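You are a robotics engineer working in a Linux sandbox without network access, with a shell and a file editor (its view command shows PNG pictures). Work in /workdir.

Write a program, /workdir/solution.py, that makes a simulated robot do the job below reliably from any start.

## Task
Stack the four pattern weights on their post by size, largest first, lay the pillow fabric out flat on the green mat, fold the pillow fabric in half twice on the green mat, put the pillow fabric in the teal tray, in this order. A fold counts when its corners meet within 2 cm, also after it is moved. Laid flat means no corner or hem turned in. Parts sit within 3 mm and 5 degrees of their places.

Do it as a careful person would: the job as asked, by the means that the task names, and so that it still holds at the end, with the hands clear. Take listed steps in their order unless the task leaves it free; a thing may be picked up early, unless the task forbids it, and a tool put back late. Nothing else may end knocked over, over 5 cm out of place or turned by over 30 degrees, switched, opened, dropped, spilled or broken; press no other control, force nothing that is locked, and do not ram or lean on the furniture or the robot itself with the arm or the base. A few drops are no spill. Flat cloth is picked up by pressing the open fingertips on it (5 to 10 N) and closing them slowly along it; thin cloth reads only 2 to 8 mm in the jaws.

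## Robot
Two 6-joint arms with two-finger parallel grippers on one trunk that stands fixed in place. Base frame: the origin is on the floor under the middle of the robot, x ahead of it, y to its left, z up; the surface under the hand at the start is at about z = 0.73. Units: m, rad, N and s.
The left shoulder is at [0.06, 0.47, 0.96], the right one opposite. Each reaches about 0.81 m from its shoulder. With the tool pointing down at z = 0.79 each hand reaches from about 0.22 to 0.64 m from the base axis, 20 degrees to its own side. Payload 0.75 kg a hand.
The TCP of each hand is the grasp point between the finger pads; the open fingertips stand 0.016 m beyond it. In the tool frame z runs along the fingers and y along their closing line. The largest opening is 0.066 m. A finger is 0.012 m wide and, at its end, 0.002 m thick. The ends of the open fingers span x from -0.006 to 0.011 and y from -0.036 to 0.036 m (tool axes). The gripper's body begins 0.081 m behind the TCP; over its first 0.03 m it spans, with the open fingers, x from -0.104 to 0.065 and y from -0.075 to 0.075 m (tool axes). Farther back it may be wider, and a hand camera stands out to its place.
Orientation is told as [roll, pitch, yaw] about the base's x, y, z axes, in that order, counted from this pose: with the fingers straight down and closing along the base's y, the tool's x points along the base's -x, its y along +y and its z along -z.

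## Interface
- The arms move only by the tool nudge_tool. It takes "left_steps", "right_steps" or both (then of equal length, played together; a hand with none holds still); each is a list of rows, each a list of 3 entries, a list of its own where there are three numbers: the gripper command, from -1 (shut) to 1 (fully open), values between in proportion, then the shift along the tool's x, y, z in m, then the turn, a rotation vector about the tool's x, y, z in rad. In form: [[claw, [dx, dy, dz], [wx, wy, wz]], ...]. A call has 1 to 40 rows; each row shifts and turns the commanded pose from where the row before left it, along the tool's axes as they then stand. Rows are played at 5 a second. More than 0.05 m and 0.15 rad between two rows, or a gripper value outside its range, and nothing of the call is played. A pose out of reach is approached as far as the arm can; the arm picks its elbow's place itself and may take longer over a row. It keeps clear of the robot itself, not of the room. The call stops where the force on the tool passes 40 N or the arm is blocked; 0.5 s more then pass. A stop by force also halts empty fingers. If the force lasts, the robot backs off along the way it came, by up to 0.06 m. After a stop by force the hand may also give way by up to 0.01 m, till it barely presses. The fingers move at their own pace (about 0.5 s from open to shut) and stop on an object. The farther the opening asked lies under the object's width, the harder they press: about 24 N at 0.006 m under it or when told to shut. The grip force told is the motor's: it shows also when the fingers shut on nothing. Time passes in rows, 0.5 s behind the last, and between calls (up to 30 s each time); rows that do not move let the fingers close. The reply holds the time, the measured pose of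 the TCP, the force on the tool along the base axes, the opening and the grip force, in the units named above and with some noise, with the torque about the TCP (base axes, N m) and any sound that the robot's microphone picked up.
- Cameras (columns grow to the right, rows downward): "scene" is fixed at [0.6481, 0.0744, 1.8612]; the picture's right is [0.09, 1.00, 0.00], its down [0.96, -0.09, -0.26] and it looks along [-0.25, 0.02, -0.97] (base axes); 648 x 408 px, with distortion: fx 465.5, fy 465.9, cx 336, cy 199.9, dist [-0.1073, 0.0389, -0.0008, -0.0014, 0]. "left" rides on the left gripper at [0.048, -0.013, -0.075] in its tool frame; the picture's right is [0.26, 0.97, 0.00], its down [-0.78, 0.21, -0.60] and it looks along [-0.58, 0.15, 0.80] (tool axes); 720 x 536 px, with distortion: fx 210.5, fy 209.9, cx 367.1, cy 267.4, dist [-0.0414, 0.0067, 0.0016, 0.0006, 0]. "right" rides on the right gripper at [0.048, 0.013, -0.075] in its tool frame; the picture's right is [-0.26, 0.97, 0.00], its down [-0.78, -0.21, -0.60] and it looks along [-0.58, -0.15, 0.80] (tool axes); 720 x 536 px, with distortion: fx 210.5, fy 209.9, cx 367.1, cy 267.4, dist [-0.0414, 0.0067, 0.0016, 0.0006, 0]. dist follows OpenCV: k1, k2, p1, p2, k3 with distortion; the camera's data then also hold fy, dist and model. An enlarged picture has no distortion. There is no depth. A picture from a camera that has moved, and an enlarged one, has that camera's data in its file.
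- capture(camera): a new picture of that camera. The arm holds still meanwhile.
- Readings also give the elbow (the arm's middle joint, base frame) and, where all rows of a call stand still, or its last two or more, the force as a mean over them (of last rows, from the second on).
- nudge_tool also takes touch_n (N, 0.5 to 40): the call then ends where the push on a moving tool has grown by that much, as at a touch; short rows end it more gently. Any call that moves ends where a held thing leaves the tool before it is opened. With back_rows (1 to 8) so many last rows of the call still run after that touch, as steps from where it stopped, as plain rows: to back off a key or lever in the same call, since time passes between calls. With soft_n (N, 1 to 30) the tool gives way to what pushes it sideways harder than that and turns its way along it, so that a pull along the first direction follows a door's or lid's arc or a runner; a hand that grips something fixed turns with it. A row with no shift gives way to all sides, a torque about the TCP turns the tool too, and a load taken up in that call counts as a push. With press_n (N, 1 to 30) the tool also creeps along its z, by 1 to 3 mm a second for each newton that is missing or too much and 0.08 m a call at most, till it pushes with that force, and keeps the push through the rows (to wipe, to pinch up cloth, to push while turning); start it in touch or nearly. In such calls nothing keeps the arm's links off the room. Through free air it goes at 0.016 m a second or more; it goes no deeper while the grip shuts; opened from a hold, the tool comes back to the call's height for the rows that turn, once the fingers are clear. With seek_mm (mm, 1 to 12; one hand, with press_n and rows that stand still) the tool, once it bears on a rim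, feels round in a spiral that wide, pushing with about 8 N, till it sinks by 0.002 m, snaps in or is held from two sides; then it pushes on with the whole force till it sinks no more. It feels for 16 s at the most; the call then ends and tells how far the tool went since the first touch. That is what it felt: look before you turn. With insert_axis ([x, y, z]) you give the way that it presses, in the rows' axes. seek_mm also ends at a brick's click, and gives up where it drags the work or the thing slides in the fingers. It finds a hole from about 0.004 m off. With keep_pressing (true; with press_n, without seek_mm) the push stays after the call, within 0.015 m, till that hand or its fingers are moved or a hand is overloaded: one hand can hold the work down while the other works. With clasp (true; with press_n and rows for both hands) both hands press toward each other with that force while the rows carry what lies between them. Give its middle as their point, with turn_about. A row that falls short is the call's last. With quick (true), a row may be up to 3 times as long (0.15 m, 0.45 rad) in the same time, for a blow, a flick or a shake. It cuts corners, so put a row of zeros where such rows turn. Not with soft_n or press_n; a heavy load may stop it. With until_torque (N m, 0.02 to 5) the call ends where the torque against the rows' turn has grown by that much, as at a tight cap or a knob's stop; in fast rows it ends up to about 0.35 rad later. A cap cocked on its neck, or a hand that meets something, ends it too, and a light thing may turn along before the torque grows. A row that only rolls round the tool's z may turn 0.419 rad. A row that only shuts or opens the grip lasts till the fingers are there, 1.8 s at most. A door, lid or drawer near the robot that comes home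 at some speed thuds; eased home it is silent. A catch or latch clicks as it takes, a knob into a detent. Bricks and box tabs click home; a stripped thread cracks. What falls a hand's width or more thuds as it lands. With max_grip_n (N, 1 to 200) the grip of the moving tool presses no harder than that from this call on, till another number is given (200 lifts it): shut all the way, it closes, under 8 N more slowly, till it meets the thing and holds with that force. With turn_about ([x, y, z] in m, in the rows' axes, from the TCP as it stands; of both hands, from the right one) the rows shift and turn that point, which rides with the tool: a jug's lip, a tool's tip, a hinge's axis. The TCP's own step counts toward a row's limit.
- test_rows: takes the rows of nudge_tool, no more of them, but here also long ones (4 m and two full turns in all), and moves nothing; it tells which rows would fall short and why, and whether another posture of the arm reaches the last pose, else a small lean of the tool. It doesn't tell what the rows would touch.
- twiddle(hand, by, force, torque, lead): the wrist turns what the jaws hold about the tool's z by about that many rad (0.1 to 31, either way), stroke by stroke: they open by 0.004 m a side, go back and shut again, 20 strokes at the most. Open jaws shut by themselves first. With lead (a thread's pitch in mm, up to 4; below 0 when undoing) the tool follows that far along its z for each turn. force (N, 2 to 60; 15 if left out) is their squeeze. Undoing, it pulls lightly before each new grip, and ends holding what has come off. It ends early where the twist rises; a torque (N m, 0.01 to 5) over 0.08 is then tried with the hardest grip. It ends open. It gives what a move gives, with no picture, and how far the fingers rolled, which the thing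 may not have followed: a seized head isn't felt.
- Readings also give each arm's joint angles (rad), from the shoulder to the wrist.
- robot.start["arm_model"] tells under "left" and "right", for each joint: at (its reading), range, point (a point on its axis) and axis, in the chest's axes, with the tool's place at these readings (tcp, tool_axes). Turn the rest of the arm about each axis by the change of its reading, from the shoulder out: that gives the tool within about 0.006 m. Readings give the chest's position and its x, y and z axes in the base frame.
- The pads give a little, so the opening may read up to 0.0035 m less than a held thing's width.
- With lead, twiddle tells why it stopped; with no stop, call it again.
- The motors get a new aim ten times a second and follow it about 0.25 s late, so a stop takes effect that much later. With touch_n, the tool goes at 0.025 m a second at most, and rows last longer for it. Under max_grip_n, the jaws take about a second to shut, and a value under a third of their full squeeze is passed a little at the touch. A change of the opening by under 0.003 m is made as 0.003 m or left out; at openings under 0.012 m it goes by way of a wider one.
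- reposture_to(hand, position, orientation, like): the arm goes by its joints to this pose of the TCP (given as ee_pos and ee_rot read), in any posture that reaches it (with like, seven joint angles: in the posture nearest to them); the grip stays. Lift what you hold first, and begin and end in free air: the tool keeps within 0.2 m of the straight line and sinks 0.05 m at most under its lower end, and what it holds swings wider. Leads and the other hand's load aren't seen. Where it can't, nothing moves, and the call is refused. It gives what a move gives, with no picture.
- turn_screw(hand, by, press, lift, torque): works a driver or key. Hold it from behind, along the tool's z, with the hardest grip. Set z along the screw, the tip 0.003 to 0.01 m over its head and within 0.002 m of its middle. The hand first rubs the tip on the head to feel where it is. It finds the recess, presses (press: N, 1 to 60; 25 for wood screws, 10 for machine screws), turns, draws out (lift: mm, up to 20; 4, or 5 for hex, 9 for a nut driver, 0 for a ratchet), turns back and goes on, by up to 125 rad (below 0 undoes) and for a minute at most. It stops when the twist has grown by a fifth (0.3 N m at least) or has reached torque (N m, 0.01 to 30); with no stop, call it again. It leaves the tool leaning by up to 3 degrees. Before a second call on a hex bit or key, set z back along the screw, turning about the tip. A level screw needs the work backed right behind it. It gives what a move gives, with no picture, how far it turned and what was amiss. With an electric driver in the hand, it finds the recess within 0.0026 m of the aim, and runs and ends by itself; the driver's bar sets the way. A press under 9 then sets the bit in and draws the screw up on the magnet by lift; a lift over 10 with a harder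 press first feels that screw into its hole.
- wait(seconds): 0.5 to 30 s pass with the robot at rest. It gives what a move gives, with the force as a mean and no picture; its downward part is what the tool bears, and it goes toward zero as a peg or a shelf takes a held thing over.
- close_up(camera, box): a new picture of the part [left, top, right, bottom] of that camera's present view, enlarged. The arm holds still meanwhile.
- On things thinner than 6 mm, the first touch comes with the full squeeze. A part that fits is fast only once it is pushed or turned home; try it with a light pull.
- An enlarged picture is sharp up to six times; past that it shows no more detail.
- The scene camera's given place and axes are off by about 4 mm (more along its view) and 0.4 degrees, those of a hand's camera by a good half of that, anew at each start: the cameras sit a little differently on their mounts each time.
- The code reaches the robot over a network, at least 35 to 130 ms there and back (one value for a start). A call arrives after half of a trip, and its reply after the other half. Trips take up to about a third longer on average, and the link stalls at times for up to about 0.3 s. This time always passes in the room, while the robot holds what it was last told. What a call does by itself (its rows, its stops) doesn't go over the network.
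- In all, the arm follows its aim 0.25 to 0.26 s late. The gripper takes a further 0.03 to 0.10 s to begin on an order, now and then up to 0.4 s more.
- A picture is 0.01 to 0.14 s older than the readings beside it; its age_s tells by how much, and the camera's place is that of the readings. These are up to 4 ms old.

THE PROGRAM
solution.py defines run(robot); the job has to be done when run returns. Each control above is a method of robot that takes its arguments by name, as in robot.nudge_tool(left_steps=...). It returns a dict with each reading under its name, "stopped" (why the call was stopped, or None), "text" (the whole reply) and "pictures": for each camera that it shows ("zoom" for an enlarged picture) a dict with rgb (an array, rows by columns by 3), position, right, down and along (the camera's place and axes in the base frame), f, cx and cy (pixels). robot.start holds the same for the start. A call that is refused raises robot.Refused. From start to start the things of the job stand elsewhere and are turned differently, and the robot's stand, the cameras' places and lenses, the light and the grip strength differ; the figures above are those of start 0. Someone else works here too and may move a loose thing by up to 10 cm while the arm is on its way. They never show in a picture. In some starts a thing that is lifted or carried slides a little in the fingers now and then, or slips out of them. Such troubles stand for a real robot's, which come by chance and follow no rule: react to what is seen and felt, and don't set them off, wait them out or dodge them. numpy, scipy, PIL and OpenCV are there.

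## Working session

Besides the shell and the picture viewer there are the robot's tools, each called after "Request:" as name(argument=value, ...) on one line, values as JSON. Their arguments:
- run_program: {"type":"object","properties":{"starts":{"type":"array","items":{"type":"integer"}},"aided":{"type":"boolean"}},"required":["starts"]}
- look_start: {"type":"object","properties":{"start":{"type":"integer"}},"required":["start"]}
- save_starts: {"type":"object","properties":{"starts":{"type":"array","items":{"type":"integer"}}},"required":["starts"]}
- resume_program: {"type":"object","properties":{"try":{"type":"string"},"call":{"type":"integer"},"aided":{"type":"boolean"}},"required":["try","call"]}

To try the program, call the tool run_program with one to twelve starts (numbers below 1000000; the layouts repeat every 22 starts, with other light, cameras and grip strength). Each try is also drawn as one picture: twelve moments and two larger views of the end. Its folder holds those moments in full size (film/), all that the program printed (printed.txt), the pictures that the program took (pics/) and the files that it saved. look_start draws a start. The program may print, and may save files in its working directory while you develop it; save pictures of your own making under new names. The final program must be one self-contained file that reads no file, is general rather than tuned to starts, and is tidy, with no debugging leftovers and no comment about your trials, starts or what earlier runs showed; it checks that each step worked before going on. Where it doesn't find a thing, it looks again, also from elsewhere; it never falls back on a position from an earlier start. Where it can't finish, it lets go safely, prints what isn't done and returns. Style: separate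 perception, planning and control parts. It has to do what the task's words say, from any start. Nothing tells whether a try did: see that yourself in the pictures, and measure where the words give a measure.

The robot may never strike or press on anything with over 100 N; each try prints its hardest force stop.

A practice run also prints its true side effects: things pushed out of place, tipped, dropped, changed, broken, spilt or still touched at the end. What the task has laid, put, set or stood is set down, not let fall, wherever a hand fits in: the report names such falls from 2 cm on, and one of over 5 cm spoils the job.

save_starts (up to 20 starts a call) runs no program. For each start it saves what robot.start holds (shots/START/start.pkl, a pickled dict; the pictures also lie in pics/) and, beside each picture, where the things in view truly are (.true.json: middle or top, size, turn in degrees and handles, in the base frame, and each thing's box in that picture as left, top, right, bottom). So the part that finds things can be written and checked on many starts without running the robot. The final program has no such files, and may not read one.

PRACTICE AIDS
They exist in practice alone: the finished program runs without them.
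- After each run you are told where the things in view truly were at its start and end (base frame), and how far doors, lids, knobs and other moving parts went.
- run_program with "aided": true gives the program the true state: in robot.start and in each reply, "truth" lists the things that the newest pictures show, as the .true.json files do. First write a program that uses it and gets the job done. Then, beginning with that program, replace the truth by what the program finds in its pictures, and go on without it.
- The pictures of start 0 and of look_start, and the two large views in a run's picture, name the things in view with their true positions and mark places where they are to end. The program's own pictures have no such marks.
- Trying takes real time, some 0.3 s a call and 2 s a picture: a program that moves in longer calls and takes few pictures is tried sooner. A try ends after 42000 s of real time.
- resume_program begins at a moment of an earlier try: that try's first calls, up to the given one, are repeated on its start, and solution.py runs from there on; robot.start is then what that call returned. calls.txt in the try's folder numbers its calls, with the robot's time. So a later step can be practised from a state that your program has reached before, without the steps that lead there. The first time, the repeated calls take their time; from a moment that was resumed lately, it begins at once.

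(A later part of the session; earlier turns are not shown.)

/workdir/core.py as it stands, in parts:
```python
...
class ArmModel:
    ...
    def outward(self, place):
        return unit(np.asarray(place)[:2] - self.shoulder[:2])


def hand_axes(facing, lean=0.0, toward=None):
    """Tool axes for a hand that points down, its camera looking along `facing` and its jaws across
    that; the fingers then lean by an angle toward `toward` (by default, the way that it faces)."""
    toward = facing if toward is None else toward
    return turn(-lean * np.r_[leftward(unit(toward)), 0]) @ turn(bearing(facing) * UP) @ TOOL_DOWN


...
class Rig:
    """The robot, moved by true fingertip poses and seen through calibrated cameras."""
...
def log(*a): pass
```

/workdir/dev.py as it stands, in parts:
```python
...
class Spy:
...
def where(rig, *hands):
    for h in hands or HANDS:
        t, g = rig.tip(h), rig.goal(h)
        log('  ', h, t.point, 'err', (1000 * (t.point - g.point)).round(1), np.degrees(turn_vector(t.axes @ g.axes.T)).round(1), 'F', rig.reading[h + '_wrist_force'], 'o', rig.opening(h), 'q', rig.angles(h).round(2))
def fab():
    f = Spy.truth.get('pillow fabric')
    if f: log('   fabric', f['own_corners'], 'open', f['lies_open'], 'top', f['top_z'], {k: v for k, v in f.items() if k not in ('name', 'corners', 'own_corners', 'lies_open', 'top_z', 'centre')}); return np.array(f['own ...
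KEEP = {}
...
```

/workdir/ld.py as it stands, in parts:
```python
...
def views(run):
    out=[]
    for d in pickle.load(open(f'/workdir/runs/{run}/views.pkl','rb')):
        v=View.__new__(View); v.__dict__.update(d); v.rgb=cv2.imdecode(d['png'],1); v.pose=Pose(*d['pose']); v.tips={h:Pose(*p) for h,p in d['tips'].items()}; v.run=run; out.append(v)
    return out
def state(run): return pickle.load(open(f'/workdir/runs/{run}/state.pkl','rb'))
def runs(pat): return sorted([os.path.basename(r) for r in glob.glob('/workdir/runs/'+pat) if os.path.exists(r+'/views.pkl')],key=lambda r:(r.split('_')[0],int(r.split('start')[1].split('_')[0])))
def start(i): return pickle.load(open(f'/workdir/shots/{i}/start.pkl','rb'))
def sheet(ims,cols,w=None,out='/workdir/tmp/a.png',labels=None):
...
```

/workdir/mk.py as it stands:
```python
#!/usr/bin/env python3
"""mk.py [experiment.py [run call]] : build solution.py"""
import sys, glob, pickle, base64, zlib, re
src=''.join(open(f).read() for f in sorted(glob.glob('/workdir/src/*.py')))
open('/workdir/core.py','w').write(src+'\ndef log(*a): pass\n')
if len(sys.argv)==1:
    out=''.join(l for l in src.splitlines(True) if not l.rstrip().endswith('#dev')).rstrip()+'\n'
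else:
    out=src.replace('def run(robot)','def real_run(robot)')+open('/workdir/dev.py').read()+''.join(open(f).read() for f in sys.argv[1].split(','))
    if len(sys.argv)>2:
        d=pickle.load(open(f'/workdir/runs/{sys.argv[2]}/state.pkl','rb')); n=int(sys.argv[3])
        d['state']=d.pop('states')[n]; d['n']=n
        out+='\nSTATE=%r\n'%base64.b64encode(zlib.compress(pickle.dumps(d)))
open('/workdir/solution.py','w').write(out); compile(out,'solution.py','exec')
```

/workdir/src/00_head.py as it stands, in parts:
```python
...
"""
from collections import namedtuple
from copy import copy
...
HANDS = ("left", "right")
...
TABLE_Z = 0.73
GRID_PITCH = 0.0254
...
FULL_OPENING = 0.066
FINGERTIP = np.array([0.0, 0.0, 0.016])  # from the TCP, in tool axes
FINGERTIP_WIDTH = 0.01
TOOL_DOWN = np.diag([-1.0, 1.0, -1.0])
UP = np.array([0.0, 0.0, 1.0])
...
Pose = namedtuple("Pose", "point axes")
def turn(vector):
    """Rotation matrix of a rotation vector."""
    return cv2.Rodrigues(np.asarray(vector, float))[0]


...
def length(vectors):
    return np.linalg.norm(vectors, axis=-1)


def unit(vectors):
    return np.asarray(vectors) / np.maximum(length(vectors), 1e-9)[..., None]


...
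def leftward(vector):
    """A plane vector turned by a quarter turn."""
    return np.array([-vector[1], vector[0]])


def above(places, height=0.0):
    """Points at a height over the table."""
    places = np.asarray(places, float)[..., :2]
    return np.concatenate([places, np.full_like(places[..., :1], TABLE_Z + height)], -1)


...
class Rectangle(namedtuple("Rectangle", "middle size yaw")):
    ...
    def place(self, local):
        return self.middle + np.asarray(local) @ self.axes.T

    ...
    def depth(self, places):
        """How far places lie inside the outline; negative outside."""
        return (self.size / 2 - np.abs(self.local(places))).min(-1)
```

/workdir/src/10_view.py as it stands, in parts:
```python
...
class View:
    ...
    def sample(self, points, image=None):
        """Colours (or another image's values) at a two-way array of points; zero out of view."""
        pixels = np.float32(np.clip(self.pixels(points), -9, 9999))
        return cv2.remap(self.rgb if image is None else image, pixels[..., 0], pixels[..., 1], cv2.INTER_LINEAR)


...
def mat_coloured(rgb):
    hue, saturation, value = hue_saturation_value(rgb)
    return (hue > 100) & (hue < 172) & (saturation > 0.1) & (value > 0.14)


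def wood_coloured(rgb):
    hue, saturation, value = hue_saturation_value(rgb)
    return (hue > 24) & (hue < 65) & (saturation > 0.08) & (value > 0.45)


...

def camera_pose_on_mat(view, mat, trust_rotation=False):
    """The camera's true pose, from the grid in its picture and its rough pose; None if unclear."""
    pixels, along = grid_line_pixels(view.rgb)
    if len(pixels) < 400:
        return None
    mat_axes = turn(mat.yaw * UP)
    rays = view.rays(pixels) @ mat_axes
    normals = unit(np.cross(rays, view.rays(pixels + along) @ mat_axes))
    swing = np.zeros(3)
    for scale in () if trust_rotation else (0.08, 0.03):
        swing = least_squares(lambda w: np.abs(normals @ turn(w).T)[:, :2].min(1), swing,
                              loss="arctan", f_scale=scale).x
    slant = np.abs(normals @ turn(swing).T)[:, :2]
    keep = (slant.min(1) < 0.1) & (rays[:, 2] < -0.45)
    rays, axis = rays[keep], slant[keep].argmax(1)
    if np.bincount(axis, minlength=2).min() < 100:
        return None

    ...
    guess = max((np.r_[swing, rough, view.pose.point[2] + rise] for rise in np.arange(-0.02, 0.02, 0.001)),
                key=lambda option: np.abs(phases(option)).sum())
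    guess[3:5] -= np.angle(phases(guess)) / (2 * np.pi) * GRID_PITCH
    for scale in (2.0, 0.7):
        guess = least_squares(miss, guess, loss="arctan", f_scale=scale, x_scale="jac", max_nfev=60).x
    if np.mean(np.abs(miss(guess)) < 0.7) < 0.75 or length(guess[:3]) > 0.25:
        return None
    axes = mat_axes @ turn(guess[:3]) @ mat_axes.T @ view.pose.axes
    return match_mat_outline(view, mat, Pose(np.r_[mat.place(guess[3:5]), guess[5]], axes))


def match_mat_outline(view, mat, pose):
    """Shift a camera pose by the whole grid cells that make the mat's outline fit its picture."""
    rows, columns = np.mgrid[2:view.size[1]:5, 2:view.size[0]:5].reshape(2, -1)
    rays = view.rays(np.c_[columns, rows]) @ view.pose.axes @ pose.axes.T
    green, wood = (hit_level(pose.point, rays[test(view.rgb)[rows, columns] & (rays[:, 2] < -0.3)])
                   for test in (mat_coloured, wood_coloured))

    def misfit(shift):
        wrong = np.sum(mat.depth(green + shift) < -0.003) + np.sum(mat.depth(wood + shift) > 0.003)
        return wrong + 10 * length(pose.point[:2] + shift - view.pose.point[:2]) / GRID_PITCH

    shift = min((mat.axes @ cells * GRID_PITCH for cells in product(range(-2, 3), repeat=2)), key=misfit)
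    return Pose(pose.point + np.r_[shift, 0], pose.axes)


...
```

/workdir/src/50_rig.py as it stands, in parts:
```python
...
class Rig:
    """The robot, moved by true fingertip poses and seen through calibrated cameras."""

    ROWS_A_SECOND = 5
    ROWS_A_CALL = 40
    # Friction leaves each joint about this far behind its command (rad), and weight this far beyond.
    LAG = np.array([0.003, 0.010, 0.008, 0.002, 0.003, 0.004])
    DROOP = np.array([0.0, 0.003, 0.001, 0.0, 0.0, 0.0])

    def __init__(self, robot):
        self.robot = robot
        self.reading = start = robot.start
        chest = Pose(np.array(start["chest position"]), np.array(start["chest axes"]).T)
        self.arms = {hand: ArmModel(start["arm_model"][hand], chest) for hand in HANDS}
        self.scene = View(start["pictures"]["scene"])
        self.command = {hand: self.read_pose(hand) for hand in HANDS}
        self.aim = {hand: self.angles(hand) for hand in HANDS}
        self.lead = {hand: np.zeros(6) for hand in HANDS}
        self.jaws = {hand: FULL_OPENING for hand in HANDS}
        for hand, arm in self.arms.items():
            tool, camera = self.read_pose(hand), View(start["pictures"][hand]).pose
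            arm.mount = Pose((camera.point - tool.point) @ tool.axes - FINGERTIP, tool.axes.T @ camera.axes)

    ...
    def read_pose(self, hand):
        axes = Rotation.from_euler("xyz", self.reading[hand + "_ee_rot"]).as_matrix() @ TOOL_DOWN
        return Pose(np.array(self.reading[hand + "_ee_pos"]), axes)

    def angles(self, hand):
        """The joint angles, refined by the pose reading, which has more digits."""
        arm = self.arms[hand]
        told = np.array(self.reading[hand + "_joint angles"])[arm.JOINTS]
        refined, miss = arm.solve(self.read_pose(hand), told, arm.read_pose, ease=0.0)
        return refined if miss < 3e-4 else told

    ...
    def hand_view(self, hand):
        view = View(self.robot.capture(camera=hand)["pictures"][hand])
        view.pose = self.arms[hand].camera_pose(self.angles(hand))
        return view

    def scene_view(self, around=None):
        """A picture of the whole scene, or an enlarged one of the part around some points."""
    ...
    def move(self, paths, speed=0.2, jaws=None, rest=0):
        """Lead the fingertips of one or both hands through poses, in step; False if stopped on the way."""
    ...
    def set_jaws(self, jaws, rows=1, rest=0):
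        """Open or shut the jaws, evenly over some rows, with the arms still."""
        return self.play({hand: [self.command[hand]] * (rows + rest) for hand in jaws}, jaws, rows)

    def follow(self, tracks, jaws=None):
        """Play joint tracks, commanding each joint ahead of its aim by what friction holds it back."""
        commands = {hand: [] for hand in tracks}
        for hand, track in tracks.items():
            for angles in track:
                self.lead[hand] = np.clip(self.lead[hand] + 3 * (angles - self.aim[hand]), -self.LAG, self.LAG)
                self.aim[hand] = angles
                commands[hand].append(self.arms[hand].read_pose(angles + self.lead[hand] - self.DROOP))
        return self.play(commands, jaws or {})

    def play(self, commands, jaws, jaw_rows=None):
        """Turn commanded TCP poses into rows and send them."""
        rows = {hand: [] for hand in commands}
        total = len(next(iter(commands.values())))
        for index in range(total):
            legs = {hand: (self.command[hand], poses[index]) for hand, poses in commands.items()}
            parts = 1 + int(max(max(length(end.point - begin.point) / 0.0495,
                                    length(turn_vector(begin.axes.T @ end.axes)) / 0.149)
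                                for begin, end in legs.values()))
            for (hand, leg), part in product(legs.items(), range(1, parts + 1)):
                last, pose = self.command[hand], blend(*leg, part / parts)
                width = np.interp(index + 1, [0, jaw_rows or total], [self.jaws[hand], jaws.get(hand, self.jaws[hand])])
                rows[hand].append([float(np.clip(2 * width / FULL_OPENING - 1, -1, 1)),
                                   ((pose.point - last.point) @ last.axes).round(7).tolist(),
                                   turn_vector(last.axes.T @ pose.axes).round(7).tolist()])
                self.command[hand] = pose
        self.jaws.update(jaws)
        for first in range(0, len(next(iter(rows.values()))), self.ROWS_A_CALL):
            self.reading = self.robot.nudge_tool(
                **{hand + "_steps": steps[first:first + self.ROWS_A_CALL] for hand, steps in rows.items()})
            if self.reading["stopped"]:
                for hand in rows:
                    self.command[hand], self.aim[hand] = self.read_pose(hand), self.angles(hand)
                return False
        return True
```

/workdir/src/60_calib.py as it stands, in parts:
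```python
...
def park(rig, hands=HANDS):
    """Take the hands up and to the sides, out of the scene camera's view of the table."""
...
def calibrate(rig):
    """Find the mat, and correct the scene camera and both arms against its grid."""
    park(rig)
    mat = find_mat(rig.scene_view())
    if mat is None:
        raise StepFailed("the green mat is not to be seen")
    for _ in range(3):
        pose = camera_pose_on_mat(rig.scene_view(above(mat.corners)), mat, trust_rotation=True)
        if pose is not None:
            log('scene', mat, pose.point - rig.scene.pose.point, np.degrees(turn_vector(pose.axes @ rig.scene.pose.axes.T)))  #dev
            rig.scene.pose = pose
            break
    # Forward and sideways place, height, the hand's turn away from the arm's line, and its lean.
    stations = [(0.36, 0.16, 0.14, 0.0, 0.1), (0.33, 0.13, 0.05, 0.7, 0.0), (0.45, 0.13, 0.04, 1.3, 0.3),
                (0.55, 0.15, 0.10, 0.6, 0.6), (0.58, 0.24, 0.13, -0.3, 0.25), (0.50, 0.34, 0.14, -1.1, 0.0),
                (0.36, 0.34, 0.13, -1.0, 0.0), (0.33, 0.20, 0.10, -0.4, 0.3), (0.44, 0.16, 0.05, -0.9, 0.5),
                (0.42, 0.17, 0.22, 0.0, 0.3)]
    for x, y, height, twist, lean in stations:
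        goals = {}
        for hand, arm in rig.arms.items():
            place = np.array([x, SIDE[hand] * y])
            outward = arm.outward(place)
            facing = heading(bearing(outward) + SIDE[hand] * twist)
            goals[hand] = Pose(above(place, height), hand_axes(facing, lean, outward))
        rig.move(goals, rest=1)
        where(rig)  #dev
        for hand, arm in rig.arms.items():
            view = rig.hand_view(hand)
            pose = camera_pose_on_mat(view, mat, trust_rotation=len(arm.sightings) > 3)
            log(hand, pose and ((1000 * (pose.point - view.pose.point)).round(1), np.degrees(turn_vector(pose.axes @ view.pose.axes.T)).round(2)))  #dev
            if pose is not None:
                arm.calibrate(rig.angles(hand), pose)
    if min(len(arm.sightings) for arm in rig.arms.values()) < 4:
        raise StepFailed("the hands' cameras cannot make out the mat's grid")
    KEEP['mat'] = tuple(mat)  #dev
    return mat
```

View /workdir/tmp/a.png

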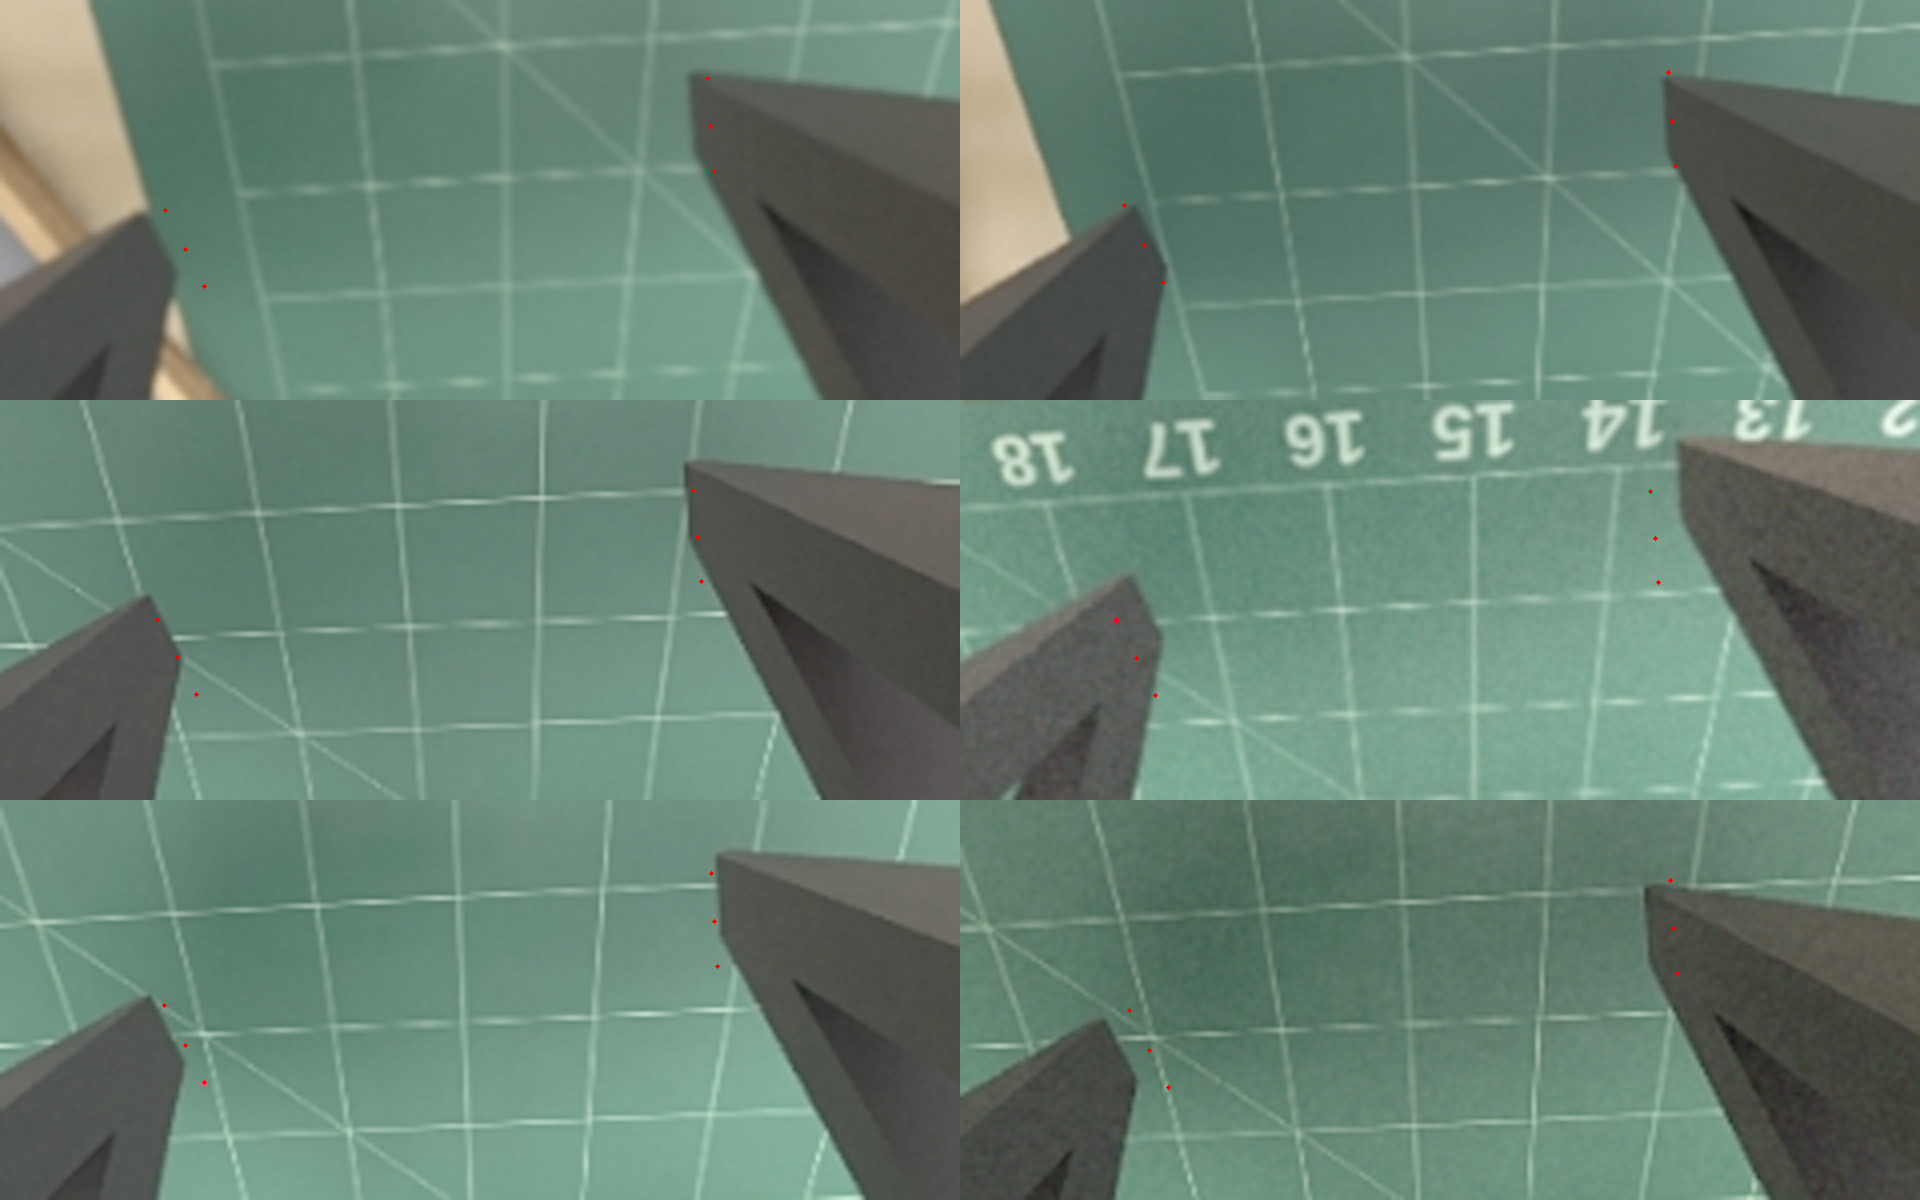

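View /workdir/tmp/b.png

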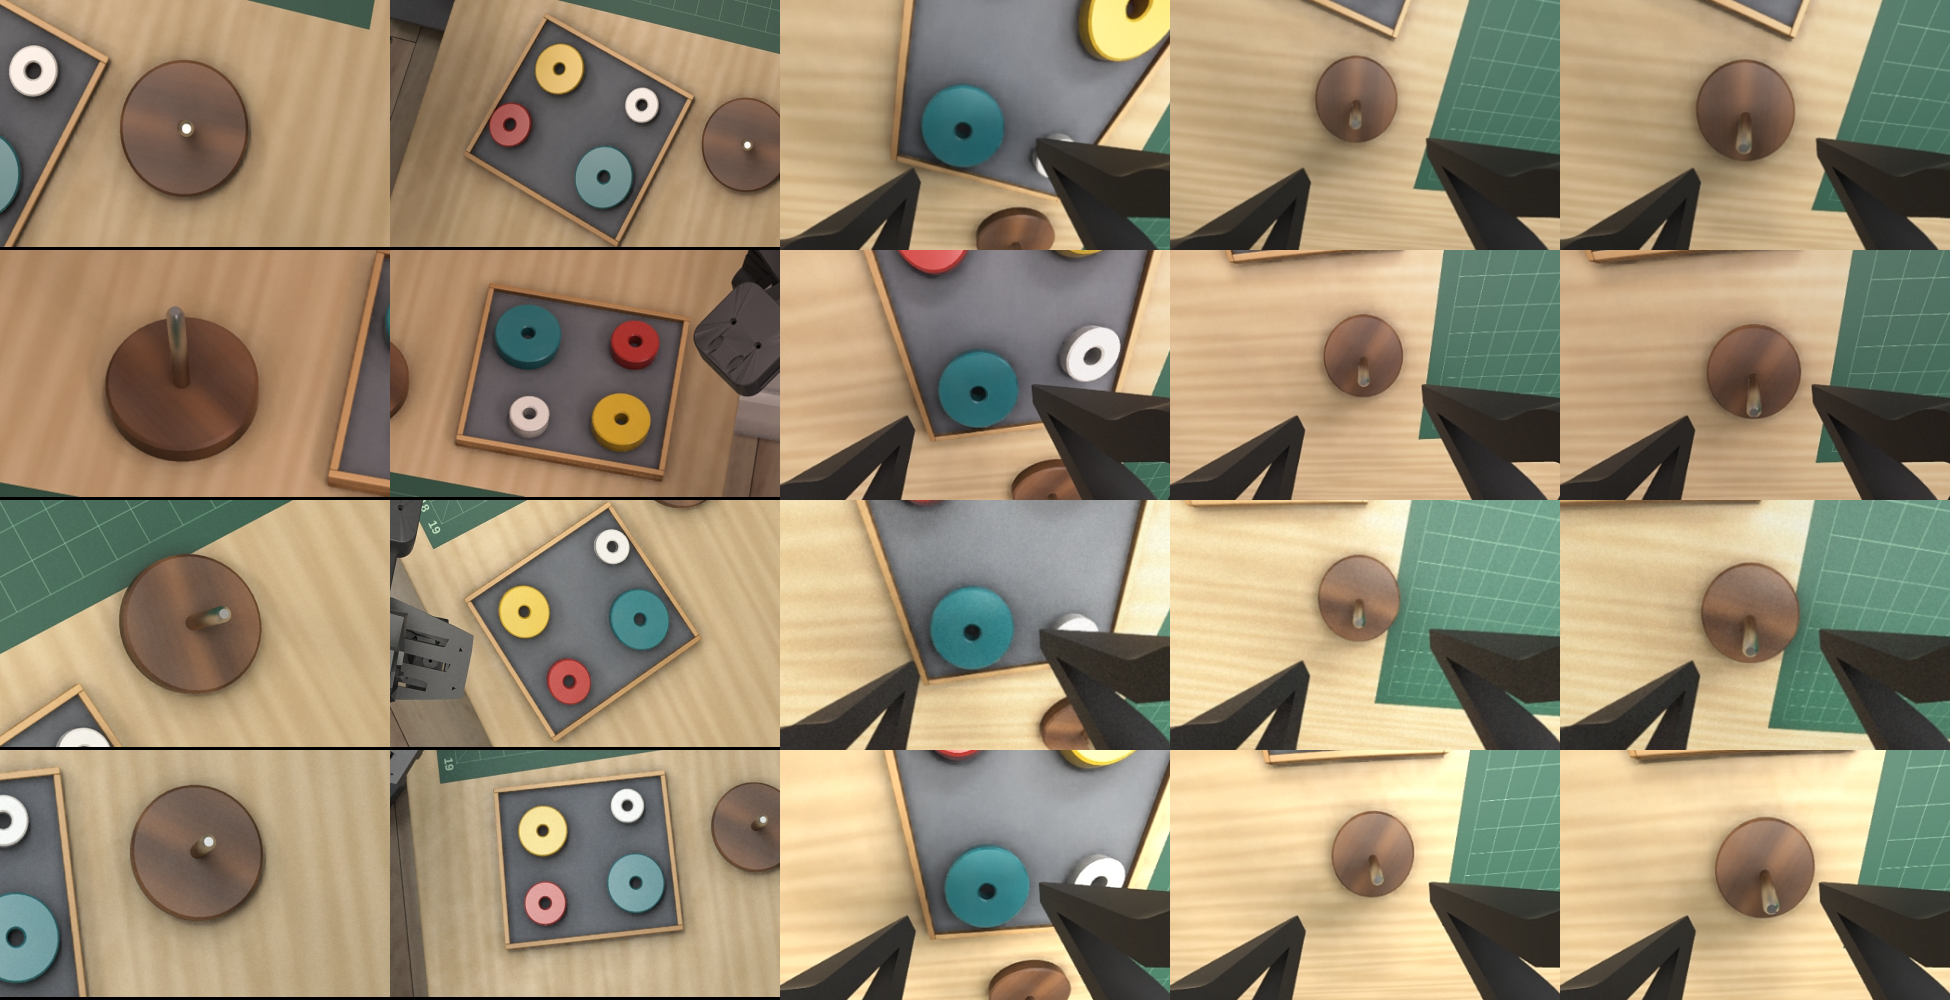

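```bash
cd /workdir; cat >> src/10_view.py <<'EOF'
def camera_place_on_hand(views, mount):
    """Where the camera truly sits, from the fingertips, measured on the open fingers against the mat."""
    greenness = np.median([np.float32(view.rgb[..., 1]) - view.rgb[..., 0] for view in views], axis=0)
    greenness = cv2.GaussianBlur(greenness, (0, 0), 0.7)
    lens = copy(views[0])
    lens.pose = mount
    step, corners = 0.0002, []
    for side in (-1, 1):
        x, y = np.meshgrid(np.arange(0.02, -0.02, -step), side * np.arange(0.018, 0.05, step), indexing="ij")
        patch = lens.sample(np.dstack([x, y, 0 * x]), greenness)
        finger = ndimage.binary_opening(patch < np.mean(np.percentile(patch, [8, 70])), np.ones((4, 4)))
        rows = np.nonzero(finger.any(1))[0]
        inner_edge = finger[rows].argmax(1)
        corner = np.argmin(rows + inner_edge)
        end = slice(corner + 10, corner + 40)
        corners.append((x[rows[corner], 0], y[0, 0] + side * step * inner_edge[end].mean()))
    scale = FULL_OPENING / (corners[1][1] - corners[0][1])
    return (mount.point - np.r_[np.mean(corners, axis=0), 0]) * scale + [FINGERTIP_WIDTH / 2, 0, 0]


EOF
sed -i 's/^from collections import namedtuple/from collections import namedtuple\nfrom copy import copy/; s/^TOOL_DOWN = /FINGERTIP_WIDTH = 0.01\nTOOL_DOWN = /' src/00_head.py; ./mk.py; python3 -c "
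from ld import *
ims=[]
for run in runs('006*'):
  S=state(run); A=views(run)
  class R: start=start(int(run.split('start')[1]))
  r=Rig(R)
  for h in HANDS:
    V=[v for v in A if v.hand==h][:10]; m=r.arms[h].mount; e=S['errors'][h]
    m2=Pose(m.point+e[18:21],turn(e[21:])@m.axes)
    print(run,h,1000*m2.point,1000*camera_place_on_hand(V,m2),1000*camera_place_on_hand(V[:5],m),1000*camera_place_on_hand(V[5:],m))
V=[v for v in A if v.hand=='left']
for v in V[:3]: ims+=[v.rgb,np.uint8(np.dstack([wood_coloured(v.rgb),mat_coloured(v.rgb),0*v.rgb[...,0]]))*255]
sheet(ims,6,320)
"
```

```text
006_start0 left [ 46.1777 -10.7795 -93.1337] [ 42.8603 -10.6866 -92.3594] [ 42.6335 -10.8656 -92.3102] [ 42.6451 -10.818  -92.3387]
006_start0 right [ 49.0484  14.1411 -90.5917] [ 41.2824  13.2136 -94.0496] [ 41.3362  12.4624 -97.327 ] [ 40.5887  12.8849 -95.3248]
006_start3 left [ 50.3312 -11.1275 -95.4579] [ 47.3005 -11.1666 -94.94  ] [ 46.8337 -11.287  -94.9142] [ 46.9267 -11.2109 -95.1251]
006_start3 right [ 51.5722  12.0985 -94.187 ] [ 41.4326  12.5439 -90.8467] [ 41.7588  10.8198 -97.9634] [ 37.2652  13.5508 -85.4843]
006_start8 left [ 50.0258 -12.4984 -91.9135] [ 46.4971 -12.4104 -90.5417] [ 47.0408 -12.0428 -90.7604] [ 47.0135 -11.9599 -90.4863]
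006_start8 right [ 48.7549  14.2559 -93.0488] [ 45.6113  14.1227 -92.721 ] [ 45.2795  14.1331 -92.4668] [ 45.5469  13.9736 -93.0805]
006_start10 left [ 48.4947 -14.0801 -93.5938] [ 45.7204 -13.8561 -92.7413] [ 45.2776 -13.7488 -92.869 ] [ 45.3298 -13.7861 -92.7543]
006_start10 right [ 46.9876  10.7025 -93.1722] [ 43.6107  10.4377 -92.5088] [ 43.4387   9.9027 -92.7065] [ 41.283   13.3848 -99.6626]
006_start18 left [ 47.7715 -11.6989 -92.144 ] [ 44.5479 -11.7329 -91.3962] [ 44.2314 -11.6033 -91.4346] [ 44.1109 -11.6142 -91.3881]
006_start18 right [ 46.2771  11.8355 -88.5808] [ 43.0465  11.5654 -88.0471] [ 43.0702  11.2917 -87.9925] [ 43.1567  11.1866 -88.4185]
006_start19 left [ 47.3399 -11.4085 -90.819 ] [ 43.8642 -11.1856 -88.3731] [ 43.8866 -11.0629 -88.1239] [ 43.8525 -11.0632 -88.4876]
006_start19 right [ 50.5121  14.4345 -90.7415] [ 47.307   14.3316 -90.3037] [ 47.0454  14.9319 -90.2322] [ 50.8686  15.1787 -88.0314]
```

View /workdir/tmp/a.png

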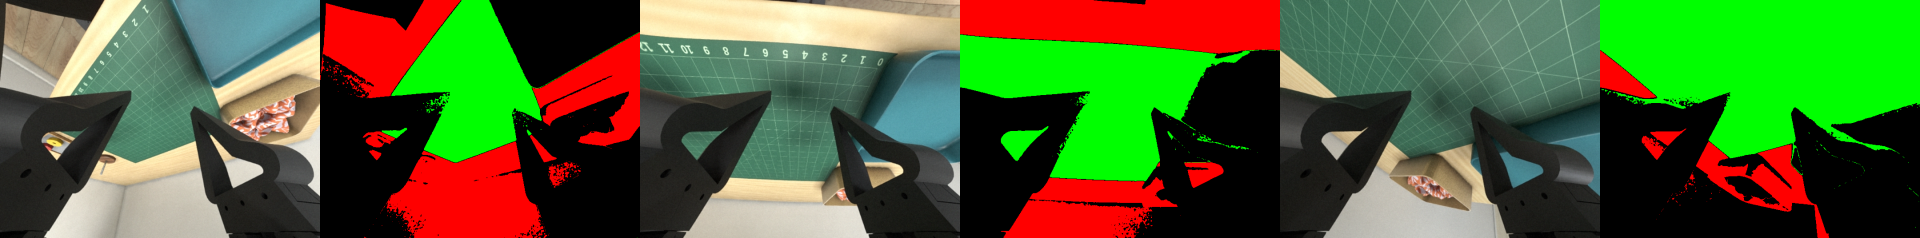

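```bash
cd /workdir; cat > ed.py <<'EOF'
def sub(path,*pairs):
    path='/workdir/'+path; s=open(path).read()
    for a,b in zip(pairs[::2],pairs[1::2]):
        assert s.count(a)==1,(path,s.count(a),a); s=s.replace(a,b)
    open(path,'w').write(s)
def redef(path,name,new=''):
    """replace a top-level def/class (or a method, when name starts with 4 spaces)"""
    import re
    path='/workdir/'+path; s=open(path).read(); ind=name[:len(name)-len(name.lstrip())]; name=name.strip()
    m=re.search(rf'^{ind}(def|class) {name}\b.*?(?=^ {{0,{len(ind)}}}\S|\Z)',s,re.S|re.M); assert m,name
    new=new.strip('\n'); tail=m.group(0)[len(m.group(0).rstrip('\n')):]
    open(path,'w').write(s[:m.start()]+(new+tail if new else '')+s[m.end():])
EOF
python3 - <<'EOF'
from ed import *
redef('src/10_view.py','camera_place_on_hand')
sub('src/00_head.py','FINGERTIP = np.array([0.0, 0.0, 0.016])','FINGERTIP = np.array([0.003, 0.0, 0.0155])')
sub('src/10_view.py','def camera_pose_on_mat(view, mat, trust_rotation=False):\n    """The camera\'s true pose, from the grid in its picture and its rough pose; None if unclear."""',
 'def camera_pose_on_mat(view, mat, far_off=False):\n    """The camera\'s true pose, from the grid in its picture and its rough pose; None if unclear.\n\n    far_off: the rough pose may be wrong by several degrees and by whole cells."""',
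 '() if trust_rotation else (0.08, 0.03)','(0.08, 0.03) if far_off else ()',
 'return match_mat_outline(view, mat, Pose(np.r_[mat.place(guess[3:5]), guess[5]], axes))',
 'guess[3:5] -= np.round((guess[3:5] - rough) / GRID_PITCH) * GRID_PITCH\n    pose = Pose(np.r_[mat.place(guess[3:5]), guess[5]], axes)\n    return match_mat_outline(view, mat, pose) if far_off else pose',
 'wrong = np.sum(mat.depth(green + shift) < -0.003) + np.sum(mat.depth(wood + shift) > 0.003)\n        return wrong + 10 * length(pose.point[:2] + shift - view.pose.point[:2]) / GRID_PITCH',
 'wrong = np.sum(mat.depth(green + shift) < -0.003) + np.sum(mat.depth(wood + shift) > 0.003)\n        return wrong + 10 * length(shift) / GRID_PITCH','range(-2, 3)','(-1, 0, 1)')
sub('src/60_calib.py',', trust_rotation=True','','trust_rotation=len(arm.sightings) > 3','far_off=not arm.sightings',
 '''[(0.36, 0.16, 0.14, 0.0, 0.1), (0.33, 0.13, 0.05, 0.7, 0.0), (0.45, 0.13, 0.04, 1.3, 0.3),''','''[(0.42, 0.16, 0.26, 0.2, 0.2), (0.35, 0.13, 0.06, 0.7, 0.0), (0.45, 0.13, 0.05, 1.3, 0.3),''',
 '(0.42, 0.17, 0.22, 0.0, 0.3)]','(0.36, 0.16, 0.14, 0.0, 0.1)]',
 '    park(rig)\n    mat =','    park(rig)\n    where(rig)  #dev\n    mat =',
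 "        where(rig)  #dev\n        for hand","        for h in HANDS: log('lag', h, 1000 * (rig.angles(h) - rig.aim[h]), 1000 * rig.lead[h], rig.aim[h])  #dev\n        for hand")
sub('src/50_rig.py',"        self.jaws = {hand: FULL_OPENING for hand in HANDS}\n","        self.jaws = {hand: FULL_OPENING for hand in HANDS}\n        self.adrift = set(HANDS)\n",
 '''        commands = {hand: [] for hand in tracks}
''','''        for hand in sorted(self.adrift.intersection(tracks)):
            self.anchor(hand)
        commands = {hand: [] for hand in tracks}
''',
 '''    def play(self''','''    def anchor(self, hand):
        """Rows are relative to a command that is unknown at first and after a stop: set it outright."""
        pose = self.arms[hand].read_pose(self.aim[hand] - self.DROOP)
        if pose.point[2] > TABLE_Z + 0.1:
            orientation = Rotation.from_matrix(pose.axes @ TOOL_DOWN).as_euler("xyz")
            self.reading = self.robot.reposture_to(hand=hand, position=pose.point.tolist(),
                                                   orientation=orientation.tolist(),
                                                   like=self.reading[hand + "_joint angles"])
            self.command[hand] = pose
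            self.adrift.discard(hand)

    def play(self''',
 "                return False\n","                self.adrift.update(rows)\n                return False\n",
 'DROOP = np.array([0.0, 0.003, 0.001, 0.0, 0.0, 0.0])','DROOP = np.array([0.0, 0.010, 0.008, 0.0, 0.0, 0.0])')
EOF
cat > e4.py <<'EOF'
def best_lean(arm,p,lo=0.0,facing=None):
    o=arm.outward(p)
    for lean in np.arange(lo,1.5,0.05):
        A=hand_axes(o if facing is None else facing,lean,o)
        if length(p-0.2155*A[:,2]-arm.shoulder)<0.575: break
    return Pose(np.array(p),A)
def main(robot):
    rig=Rig(robot); mat=calibrate(rig)
    park(rig); rig.scene_view()
    off=np.r_[mat.middle-Spy.truth['green mat']['top'][:2],0]; KEEP['off']=off
    var={465:0,328:1,323:2,335:3,377:4,316:5}[int(rig.scene.focal[0])]
    C=fab()+off; arm=rig.arms['left']; k=2 if var<4 else 1
    d=unit((C.mean(0)-C[k])[:2]); g=C[k][:2]+0.025*d; o=arm.outward(g)
    f=d if var%2==0 else leftward(d)*np.sign(leftward(d)@o)
    A=hand_axes(f,0.05,o)
    rig.move({'left':Pose(above(g,0.11),A)},jaws={'left':0.03}); rig.hand_view('left')
    rig.move({'left':Pose(above(g,-0.004),A)},speed=0.1); where(rig,'left'); rig.hand_view('left')
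    rig.set_jaws({'left':0},rows=3); where(rig,'left')
    P0,P1=(np.array([0.60,0.15]),np.array([0.30,-0.15])) if var in(0,1,4) else (np.array([0.36,-0.10]),np.array([0.64,0.17]))
    rig.move({'left':[best_lean(arm,above(g+0.04*d,0.15)),best_lean(arm,above(g+0.03*d,0.56),0.9),best_lean(arm,above(P0,0.54),0.9)]},speed=0.24,rest=2); where(rig,'left')
    wide=above(mat._replace(size=mat.size+0.16).corners)
    rig.scene_view(wide); fab()
    rig.move({'left':[best_lean(arm,above(P0+(P1-P0)*s,z),l) for s,z,l in ((0,0.45,0.8),(0.4,0.27,0.6),(0.85,0.08,0.5),(1,0.01,0.5))]},speed=0.2); where(rig,'left')
    rig.hand_view('left'); rig.set_jaws({'left':0.04}); rig.hand_view('left')
    park(rig,['left']); rig.scene_view(wide); fab()
EOF
./mk.py e4.py
```

```text
(no output)
```

Request:
run_program(starts=[0,1,2,3,4,5], aided=true)

```text
start 0: the program ran to its end; ended at 55 s after 50 calls; force stops 0; side effects: none; picture: runs/007_start0/film.png
truly, at the start (base frame, m): weight post middle [0.554, -0.252, 0.772], turned 93.0 degrees; large pattern weight middle [0.424, -0.294, 0.744], turned -69.0 degrees; medium pattern weight middle [0.313, -0.263, 0.744], turned -69.0 degrees; small pattern weight middle [0.332, -0.328, 0.744], turned -79.0 degrees; tiny pattern weight middle [0.396, -0.222, 0.744], turned -69.0 degrees; pillow fabric middle [0.685, 0.479, 0.753], its own corners [[0.739, 0.59, 0.745], [0.573, 0.54, 0.739], [0.615, 0.371, 0.739], [0.809, 0.431, 0.747]], 27% lying open; green mat top [0.475, 0.075, 0.73], turned 90.0 degrees; fabric tray top [0.39, 0.48, 0.734], turned -93.0 degrees; pattern weight tray middle [0.369, -0.283, 0.736], turned -69.0 degrees; teal tray middle [0.39, 0.48, 0.75], turned -93.0 degrees
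truly, at the end (base frame, m): weight post middle [0.554, -0.252, 0.772], turned 93.0 degrees; large pattern weight middle [0.424, -0.294, 0.744], turned -69.0 degrees; medium pattern weight middle [0.313, -0.263, 0.744], turned -69.0 degrees; small pattern weight middle [0.332, -0.328, 0.744], turned -79.0 degrees; tiny pattern weight middle [0.396, -0.222, 0.744], turned -69.0 degrees; pillow fabric middle [0.448, -0.009, 0.739], its own corners [[0.629, 0.083, 0.731], [0.513, 0.006, 0.754], [0.278, -0.127, 0.752], [0.424, 0.18, 0.731]], 49% lying open; green mat top [0.475, 0.075, 0.73], turned 90.0 degrees; fabric tray top [0.39, 0.48, 0.734], turned -93.0 degrees; pattern weight tray middle [0.369, -0.283, 0.736], turned -69.0 degrees; teal tray middle [0.39, 0.48, 0.75], turned -93.0 degrees

start 1: the program ran to its end; ended at 54 s after 51 calls; force stops 1, the hardest at 40 N; side effects: none; picture: runs/007_start1/film.png
truly, at the start (base frame, m): weight post middle [0.565, -0.33, 0.772], turned -36.0 degrees; large pattern weight middle [0.407, -0.416, 0.744], turned -94.0 degrees; medium pattern weight middle [0.318, -0.342, 0.744], turned -94.0 degrees; small pattern weight middle [0.332, -0.428, 0.744], turned -92.0 degrees; tiny pattern weight middle [0.412, -0.339, 0.744], turned -94.0 degrees; pillow fabric middle [0.647, 0.384, 0.753], its own corners [[0.761, 0.43, 0.745], [0.605, 0.505, 0.739], [0.523, 0.352, 0.739], [0.706, 0.266, 0.747]], 28% lying open; green mat top [0.475, -0.025, 0.73], turned 90.0 degrees; fabric tray top [0.37, 0.328, 0.734], turned -85.0 degrees; pattern weight tray middle [0.362, -0.383, 0.736], turned -94.0 degrees; teal tray middle [0.37, 0.328, 0.75], turned -85.0 degrees
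truly, at the end (base frame, m): weight post middle [0.565, -0.33, 0.772], turned -36.0 degrees; large pattern weight middle [0.407, -0.416, 0.744], turned -94.0 degrees; medium pattern weight middle [0.318, -0.342, 0.744], turned -94.0 degrees; small pattern weight middle [0.332, -0.428, 0.744], turned -92.0 degrees; tiny pattern weight middle [0.412, -0.339, 0.744], turned -94.0 degrees; pillow fabric middle [0.458, -0.018, 0.737], its own corners [[0.609, 0.154, 0.731], [0.474, 0.069, 0.754], [0.272, -0.148, 0.731], [0.456, 0.049, 0.731]], 41% lying open; green mat top [0.475, -0.025, 0.73], turned 90.0 degrees; fabric tray top [0.37, 0.328, 0.734], turned -85.0 degrees; teal tray middle [0.37, 0.328, 0.75], turned -85.0 degrees; pattern weight tray middle [0.362, -0.383, 0.736], turned -94.0 degrees

start 2: the program ran to its end; ended at 61 s after 50 calls; force stops 0; side effects: none; picture: runs/007_start2/film.png
truly, at the start (base frame, m): weight post middle [0.533, -0.404, 0.772], turned 109.0 degrees; large pattern weight middle [0.398, -0.451, 0.744], turned -98.0 degrees; medium pattern weight middle [0.315, -0.371, 0.744], turned -98.0 degrees; small pattern weight middle [0.305, -0.449, 0.744], turned -98.0 degrees; tiny pattern weight middle [0.409, -0.375, 0.744], turned -98.0 degrees; pillow fabric middle [0.696, 0.342, 0.753], its own corners [[0.748, 0.454, 0.745], [0.583, 0.402, 0.739], [0.628, 0.234, 0.739], [0.82, 0.296, 0.747]], 27% lying open; green mat top [0.475, -0.025, 0.73], turned 90.0 degrees; fabric tray top [0.383, 0.321, 0.734], turned -81.0 degrees; pattern weight tray middle [0.356, -0.415, 0.736], turned -98.0 degrees; teal tray middle [0.383, 0.321, 0.75], turned -81.0 degrees
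truly, at the end (base frame, m): weight post middle [0.533, -0.404, 0.772], turned 109.0 degrees; large pattern weight middle [0.398, -0.451, 0.744], turned -98.0 degrees; medium pattern weight middle [0.315, -0.371, 0.744], turned -98.0 degrees; small pattern weight middle [0.305, -0.449, 0.744], turned -98.0 degrees; tiny pattern weight middle [0.409, -0.375, 0.744], turned -98.0 degrees; pillow fabric middle [0.696, 0.342, 0.753], its own corners [[0.748, 0.454, 0.745], [0.583, 0.402, 0.739], [0.628, 0.234, 0.739], [0.82, 0.296, 0.747]], 27% lying open; green mat top [0.475, -0.025, 0.73], turned 90.0 degrees; fabric tray top [0.383, 0.321, 0.734], turned -81.0 degrees; pattern weight tray middle [0.356, -0.415, 0.736], turned -98.0 degrees; teal tray middle [0.383, 0.321, 0.75], turned -81.0 degrees

start 3: the program ran to its end; ended at 57 s after 50 calls; force stops 0; side effects: none; picture: runs/007_start3/film.png
truly, at the start (base frame, m): weight post middle [0.569, -0.28, 0.772], turned -178.0 degrees; large pattern weight middle [0.437, -0.342, 0.744], turned -105.0 degrees; medium pattern weight middle [0.365, -0.253, 0.744], turned -105.0 degrees; small pattern weight middle [0.331, -0.317, 0.744], turned -63.0 degrees; tiny pattern weight middle [0.457, -0.268, 0.744], turned -105.0 degrees; pillow fabric middle [0.679, 0.483, 0.753], its own corners [[0.743, 0.588, 0.745], [0.573, 0.554, 0.739], [0.599, 0.382, 0.739], [0.798, 0.424, 0.747]], 28% lying open; green mat top [0.475, 0.075, 0.73], turned 90.0 degrees; fabric tray top [0.384, 0.413, 0.734], turned -91.0 degrees; teal tray middle [0.384, 0.413, 0.75], turned -91.0 degrees; pattern weight tray middle [0.399, -0.301, 0.736], turned -105.0 degrees; remnant basket middle [0.681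, 0.48, 0.76], turned -80.0 degrees
truly, at the end (base frame, m): weight post middle [0.569, -0.28, 0.772], turned -178.0 degrees; large pattern weight middle [0.437, -0.342, 0.744], turned -105.0 degrees; medium pattern weight middle [0.365, -0.253, 0.744], turned -105.0 degrees; small pattern weight middle [0.331, -0.317, 0.744], turned -63.0 degrees; tiny pattern weight middle [0.457, -0.268, 0.744], turned -105.0 degrees; pillow fabric middle [0.491, 0.048, 0.742], its own corners [[0.33, -0.13, 0.735], [0.415, 0.069, 0.733], [0.647, 0.152, 0.755], [0.509, -0.091, 0.732]], 42% lying open; green mat top [0.475, 0.075, 0.73], turned 90.0 degrees; fabric tray top [0.384, 0.413, 0.734], turned -91.0 degrees; pattern weight tray middle [0.399, -0.301, 0.736], turned -105.0 degrees; teal tray middle [0.384, 0.413, 0.75], turned -91.0 degrees

start 4: the program ran to its end; ended at 58 s after 50 calls; force stops 0; side effects: none; picture: runs/007_start4/film.png
truly, at the start (base frame, m): weight post middle [0.562, -0.352, 0.772], turned 2.0 degrees; large pattern weight middle [0.422, -0.427, 0.744], turned 68.0 degrees; medium pattern weight middle [0.327, -0.363, 0.744], turned -77.0 degrees; small pattern weight middle [0.344, -0.439, 0.744], turned -77.0 degrees; tiny pattern weight middle [0.415, -0.334, 0.744], turned -77.0 degrees; pillow fabric middle [0.63, 0.399, 0.753], its own corners [[0.716, 0.488, 0.745], [0.543, 0.493, 0.739], [0.53, 0.319, 0.739], [0.733, 0.315, 0.747]], 27% lying open; green mat top [0.475, -0.025, 0.73], turned 90.0 degrees; fabric tray top [0.368, 0.356, 0.734], turned -88.0 degrees; teal tray middle [0.368, 0.356, 0.75], turned -88.0 degrees; pattern weight tray middle [0.38, -0.39, 0.736], turned -77.0 degrees
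truly, at the end (base frame, m): weight post middle [0.562, -0.352, 0.772], turned 2.0 degrees; large pattern weight middle [0.422, -0.427, 0.744], turned 68.0 degrees; medium pattern weight middle [0.327, -0.363, 0.744], turned -77.0 degrees; small pattern weight middle [0.344, -0.439, 0.744], turned -77.0 degrees; tiny pattern weight middle [0.415, -0.334, 0.744], turned -77.0 degrees; pillow fabric middle [0.442, -0.047, 0.739], its own corners [[0.45, 0.107, 0.731], [0.278, -0.138, 0.745], [0.464, 0.017, 0.739], [0.582, 0.017, 0.731]], 39% lying open; green mat top [0.475, -0.025, 0.73], turned 90.0 degrees; fabric tray top [0.368, 0.356, 0.734], turned -88.0 degrees; teal tray middle [0.368, 0.356, 0.75], turned -88.0 degrees; pattern weight tray middle [0.38, -0.39, 0.736], turned -77.0 degrees

start 5: the program ran to its end; ended at 61 s after 50 calls; force stops 0; side effects: none; picture: runs/007_start5/film.png
truly, at the start (base frame, m): weight post middle [0.574, -0.277, 0.772], turned -60.0 degrees; large pattern weight middle [0.427, -0.377, 0.744], turned -82.0 degrees; medium pattern weight middle [0.344, -0.328, 0.744], turned -149.0 degrees; small pattern weight middle [0.337, -0.4, 0.744], turned -82.0 degrees; tiny pattern weight middle [0.419, -0.289, 0.744], turned 31.0 degrees; pillow fabric middle [0.681, 0.433, 0.753], its own corners [[0.752, 0.534, 0.745], [0.58, 0.512, 0.739], [0.595, 0.338, 0.739], [0.795, 0.366, 0.747]], 27% lying open; green mat top [0.475, 0.025, 0.73], turned 90.0 degrees; fabric tray top [0.385, 0.411, 0.734], turned -86.0 degrees; pattern weight tray middle [0.377, -0.354, 0.736], turned -82.0 degrees
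truly, at the end (base frame, m): weight post middle [0.574, -0.277, 0.772], turned -60.0 degrees; large pattern weight middle [0.427, -0.377, 0.744], turned -82.0 degrees; medium pattern weight middle [0.344, -0.328, 0.744], turned -149.0 degrees; small pattern weight middle [0.337, -0.4, 0.744], turned -82.0 degrees; tiny pattern weight middle [0.419, -0.289, 0.744], turned 31.0 degrees; pillow fabric middle [0.513, 0.02, 0.742], its own corners [[0.498, -0.009, 0.732], [0.661, 0.198, 0.748], [0.502, 0.151, 0.731], [0.337, -0.133, 0.731]], 45% lying open; green mat top [0.475, 0.025, 0.73], turned 90.0 degrees; fabric tray top [0.385, 0.411, 0.734], turned -86.0 degrees; pattern weight tray middle [0.377, -0.354, 0.736], turned -82.0 degrees; teal tray middle [0.385, 0.411, 0.75], turned -86.0 degrees
```

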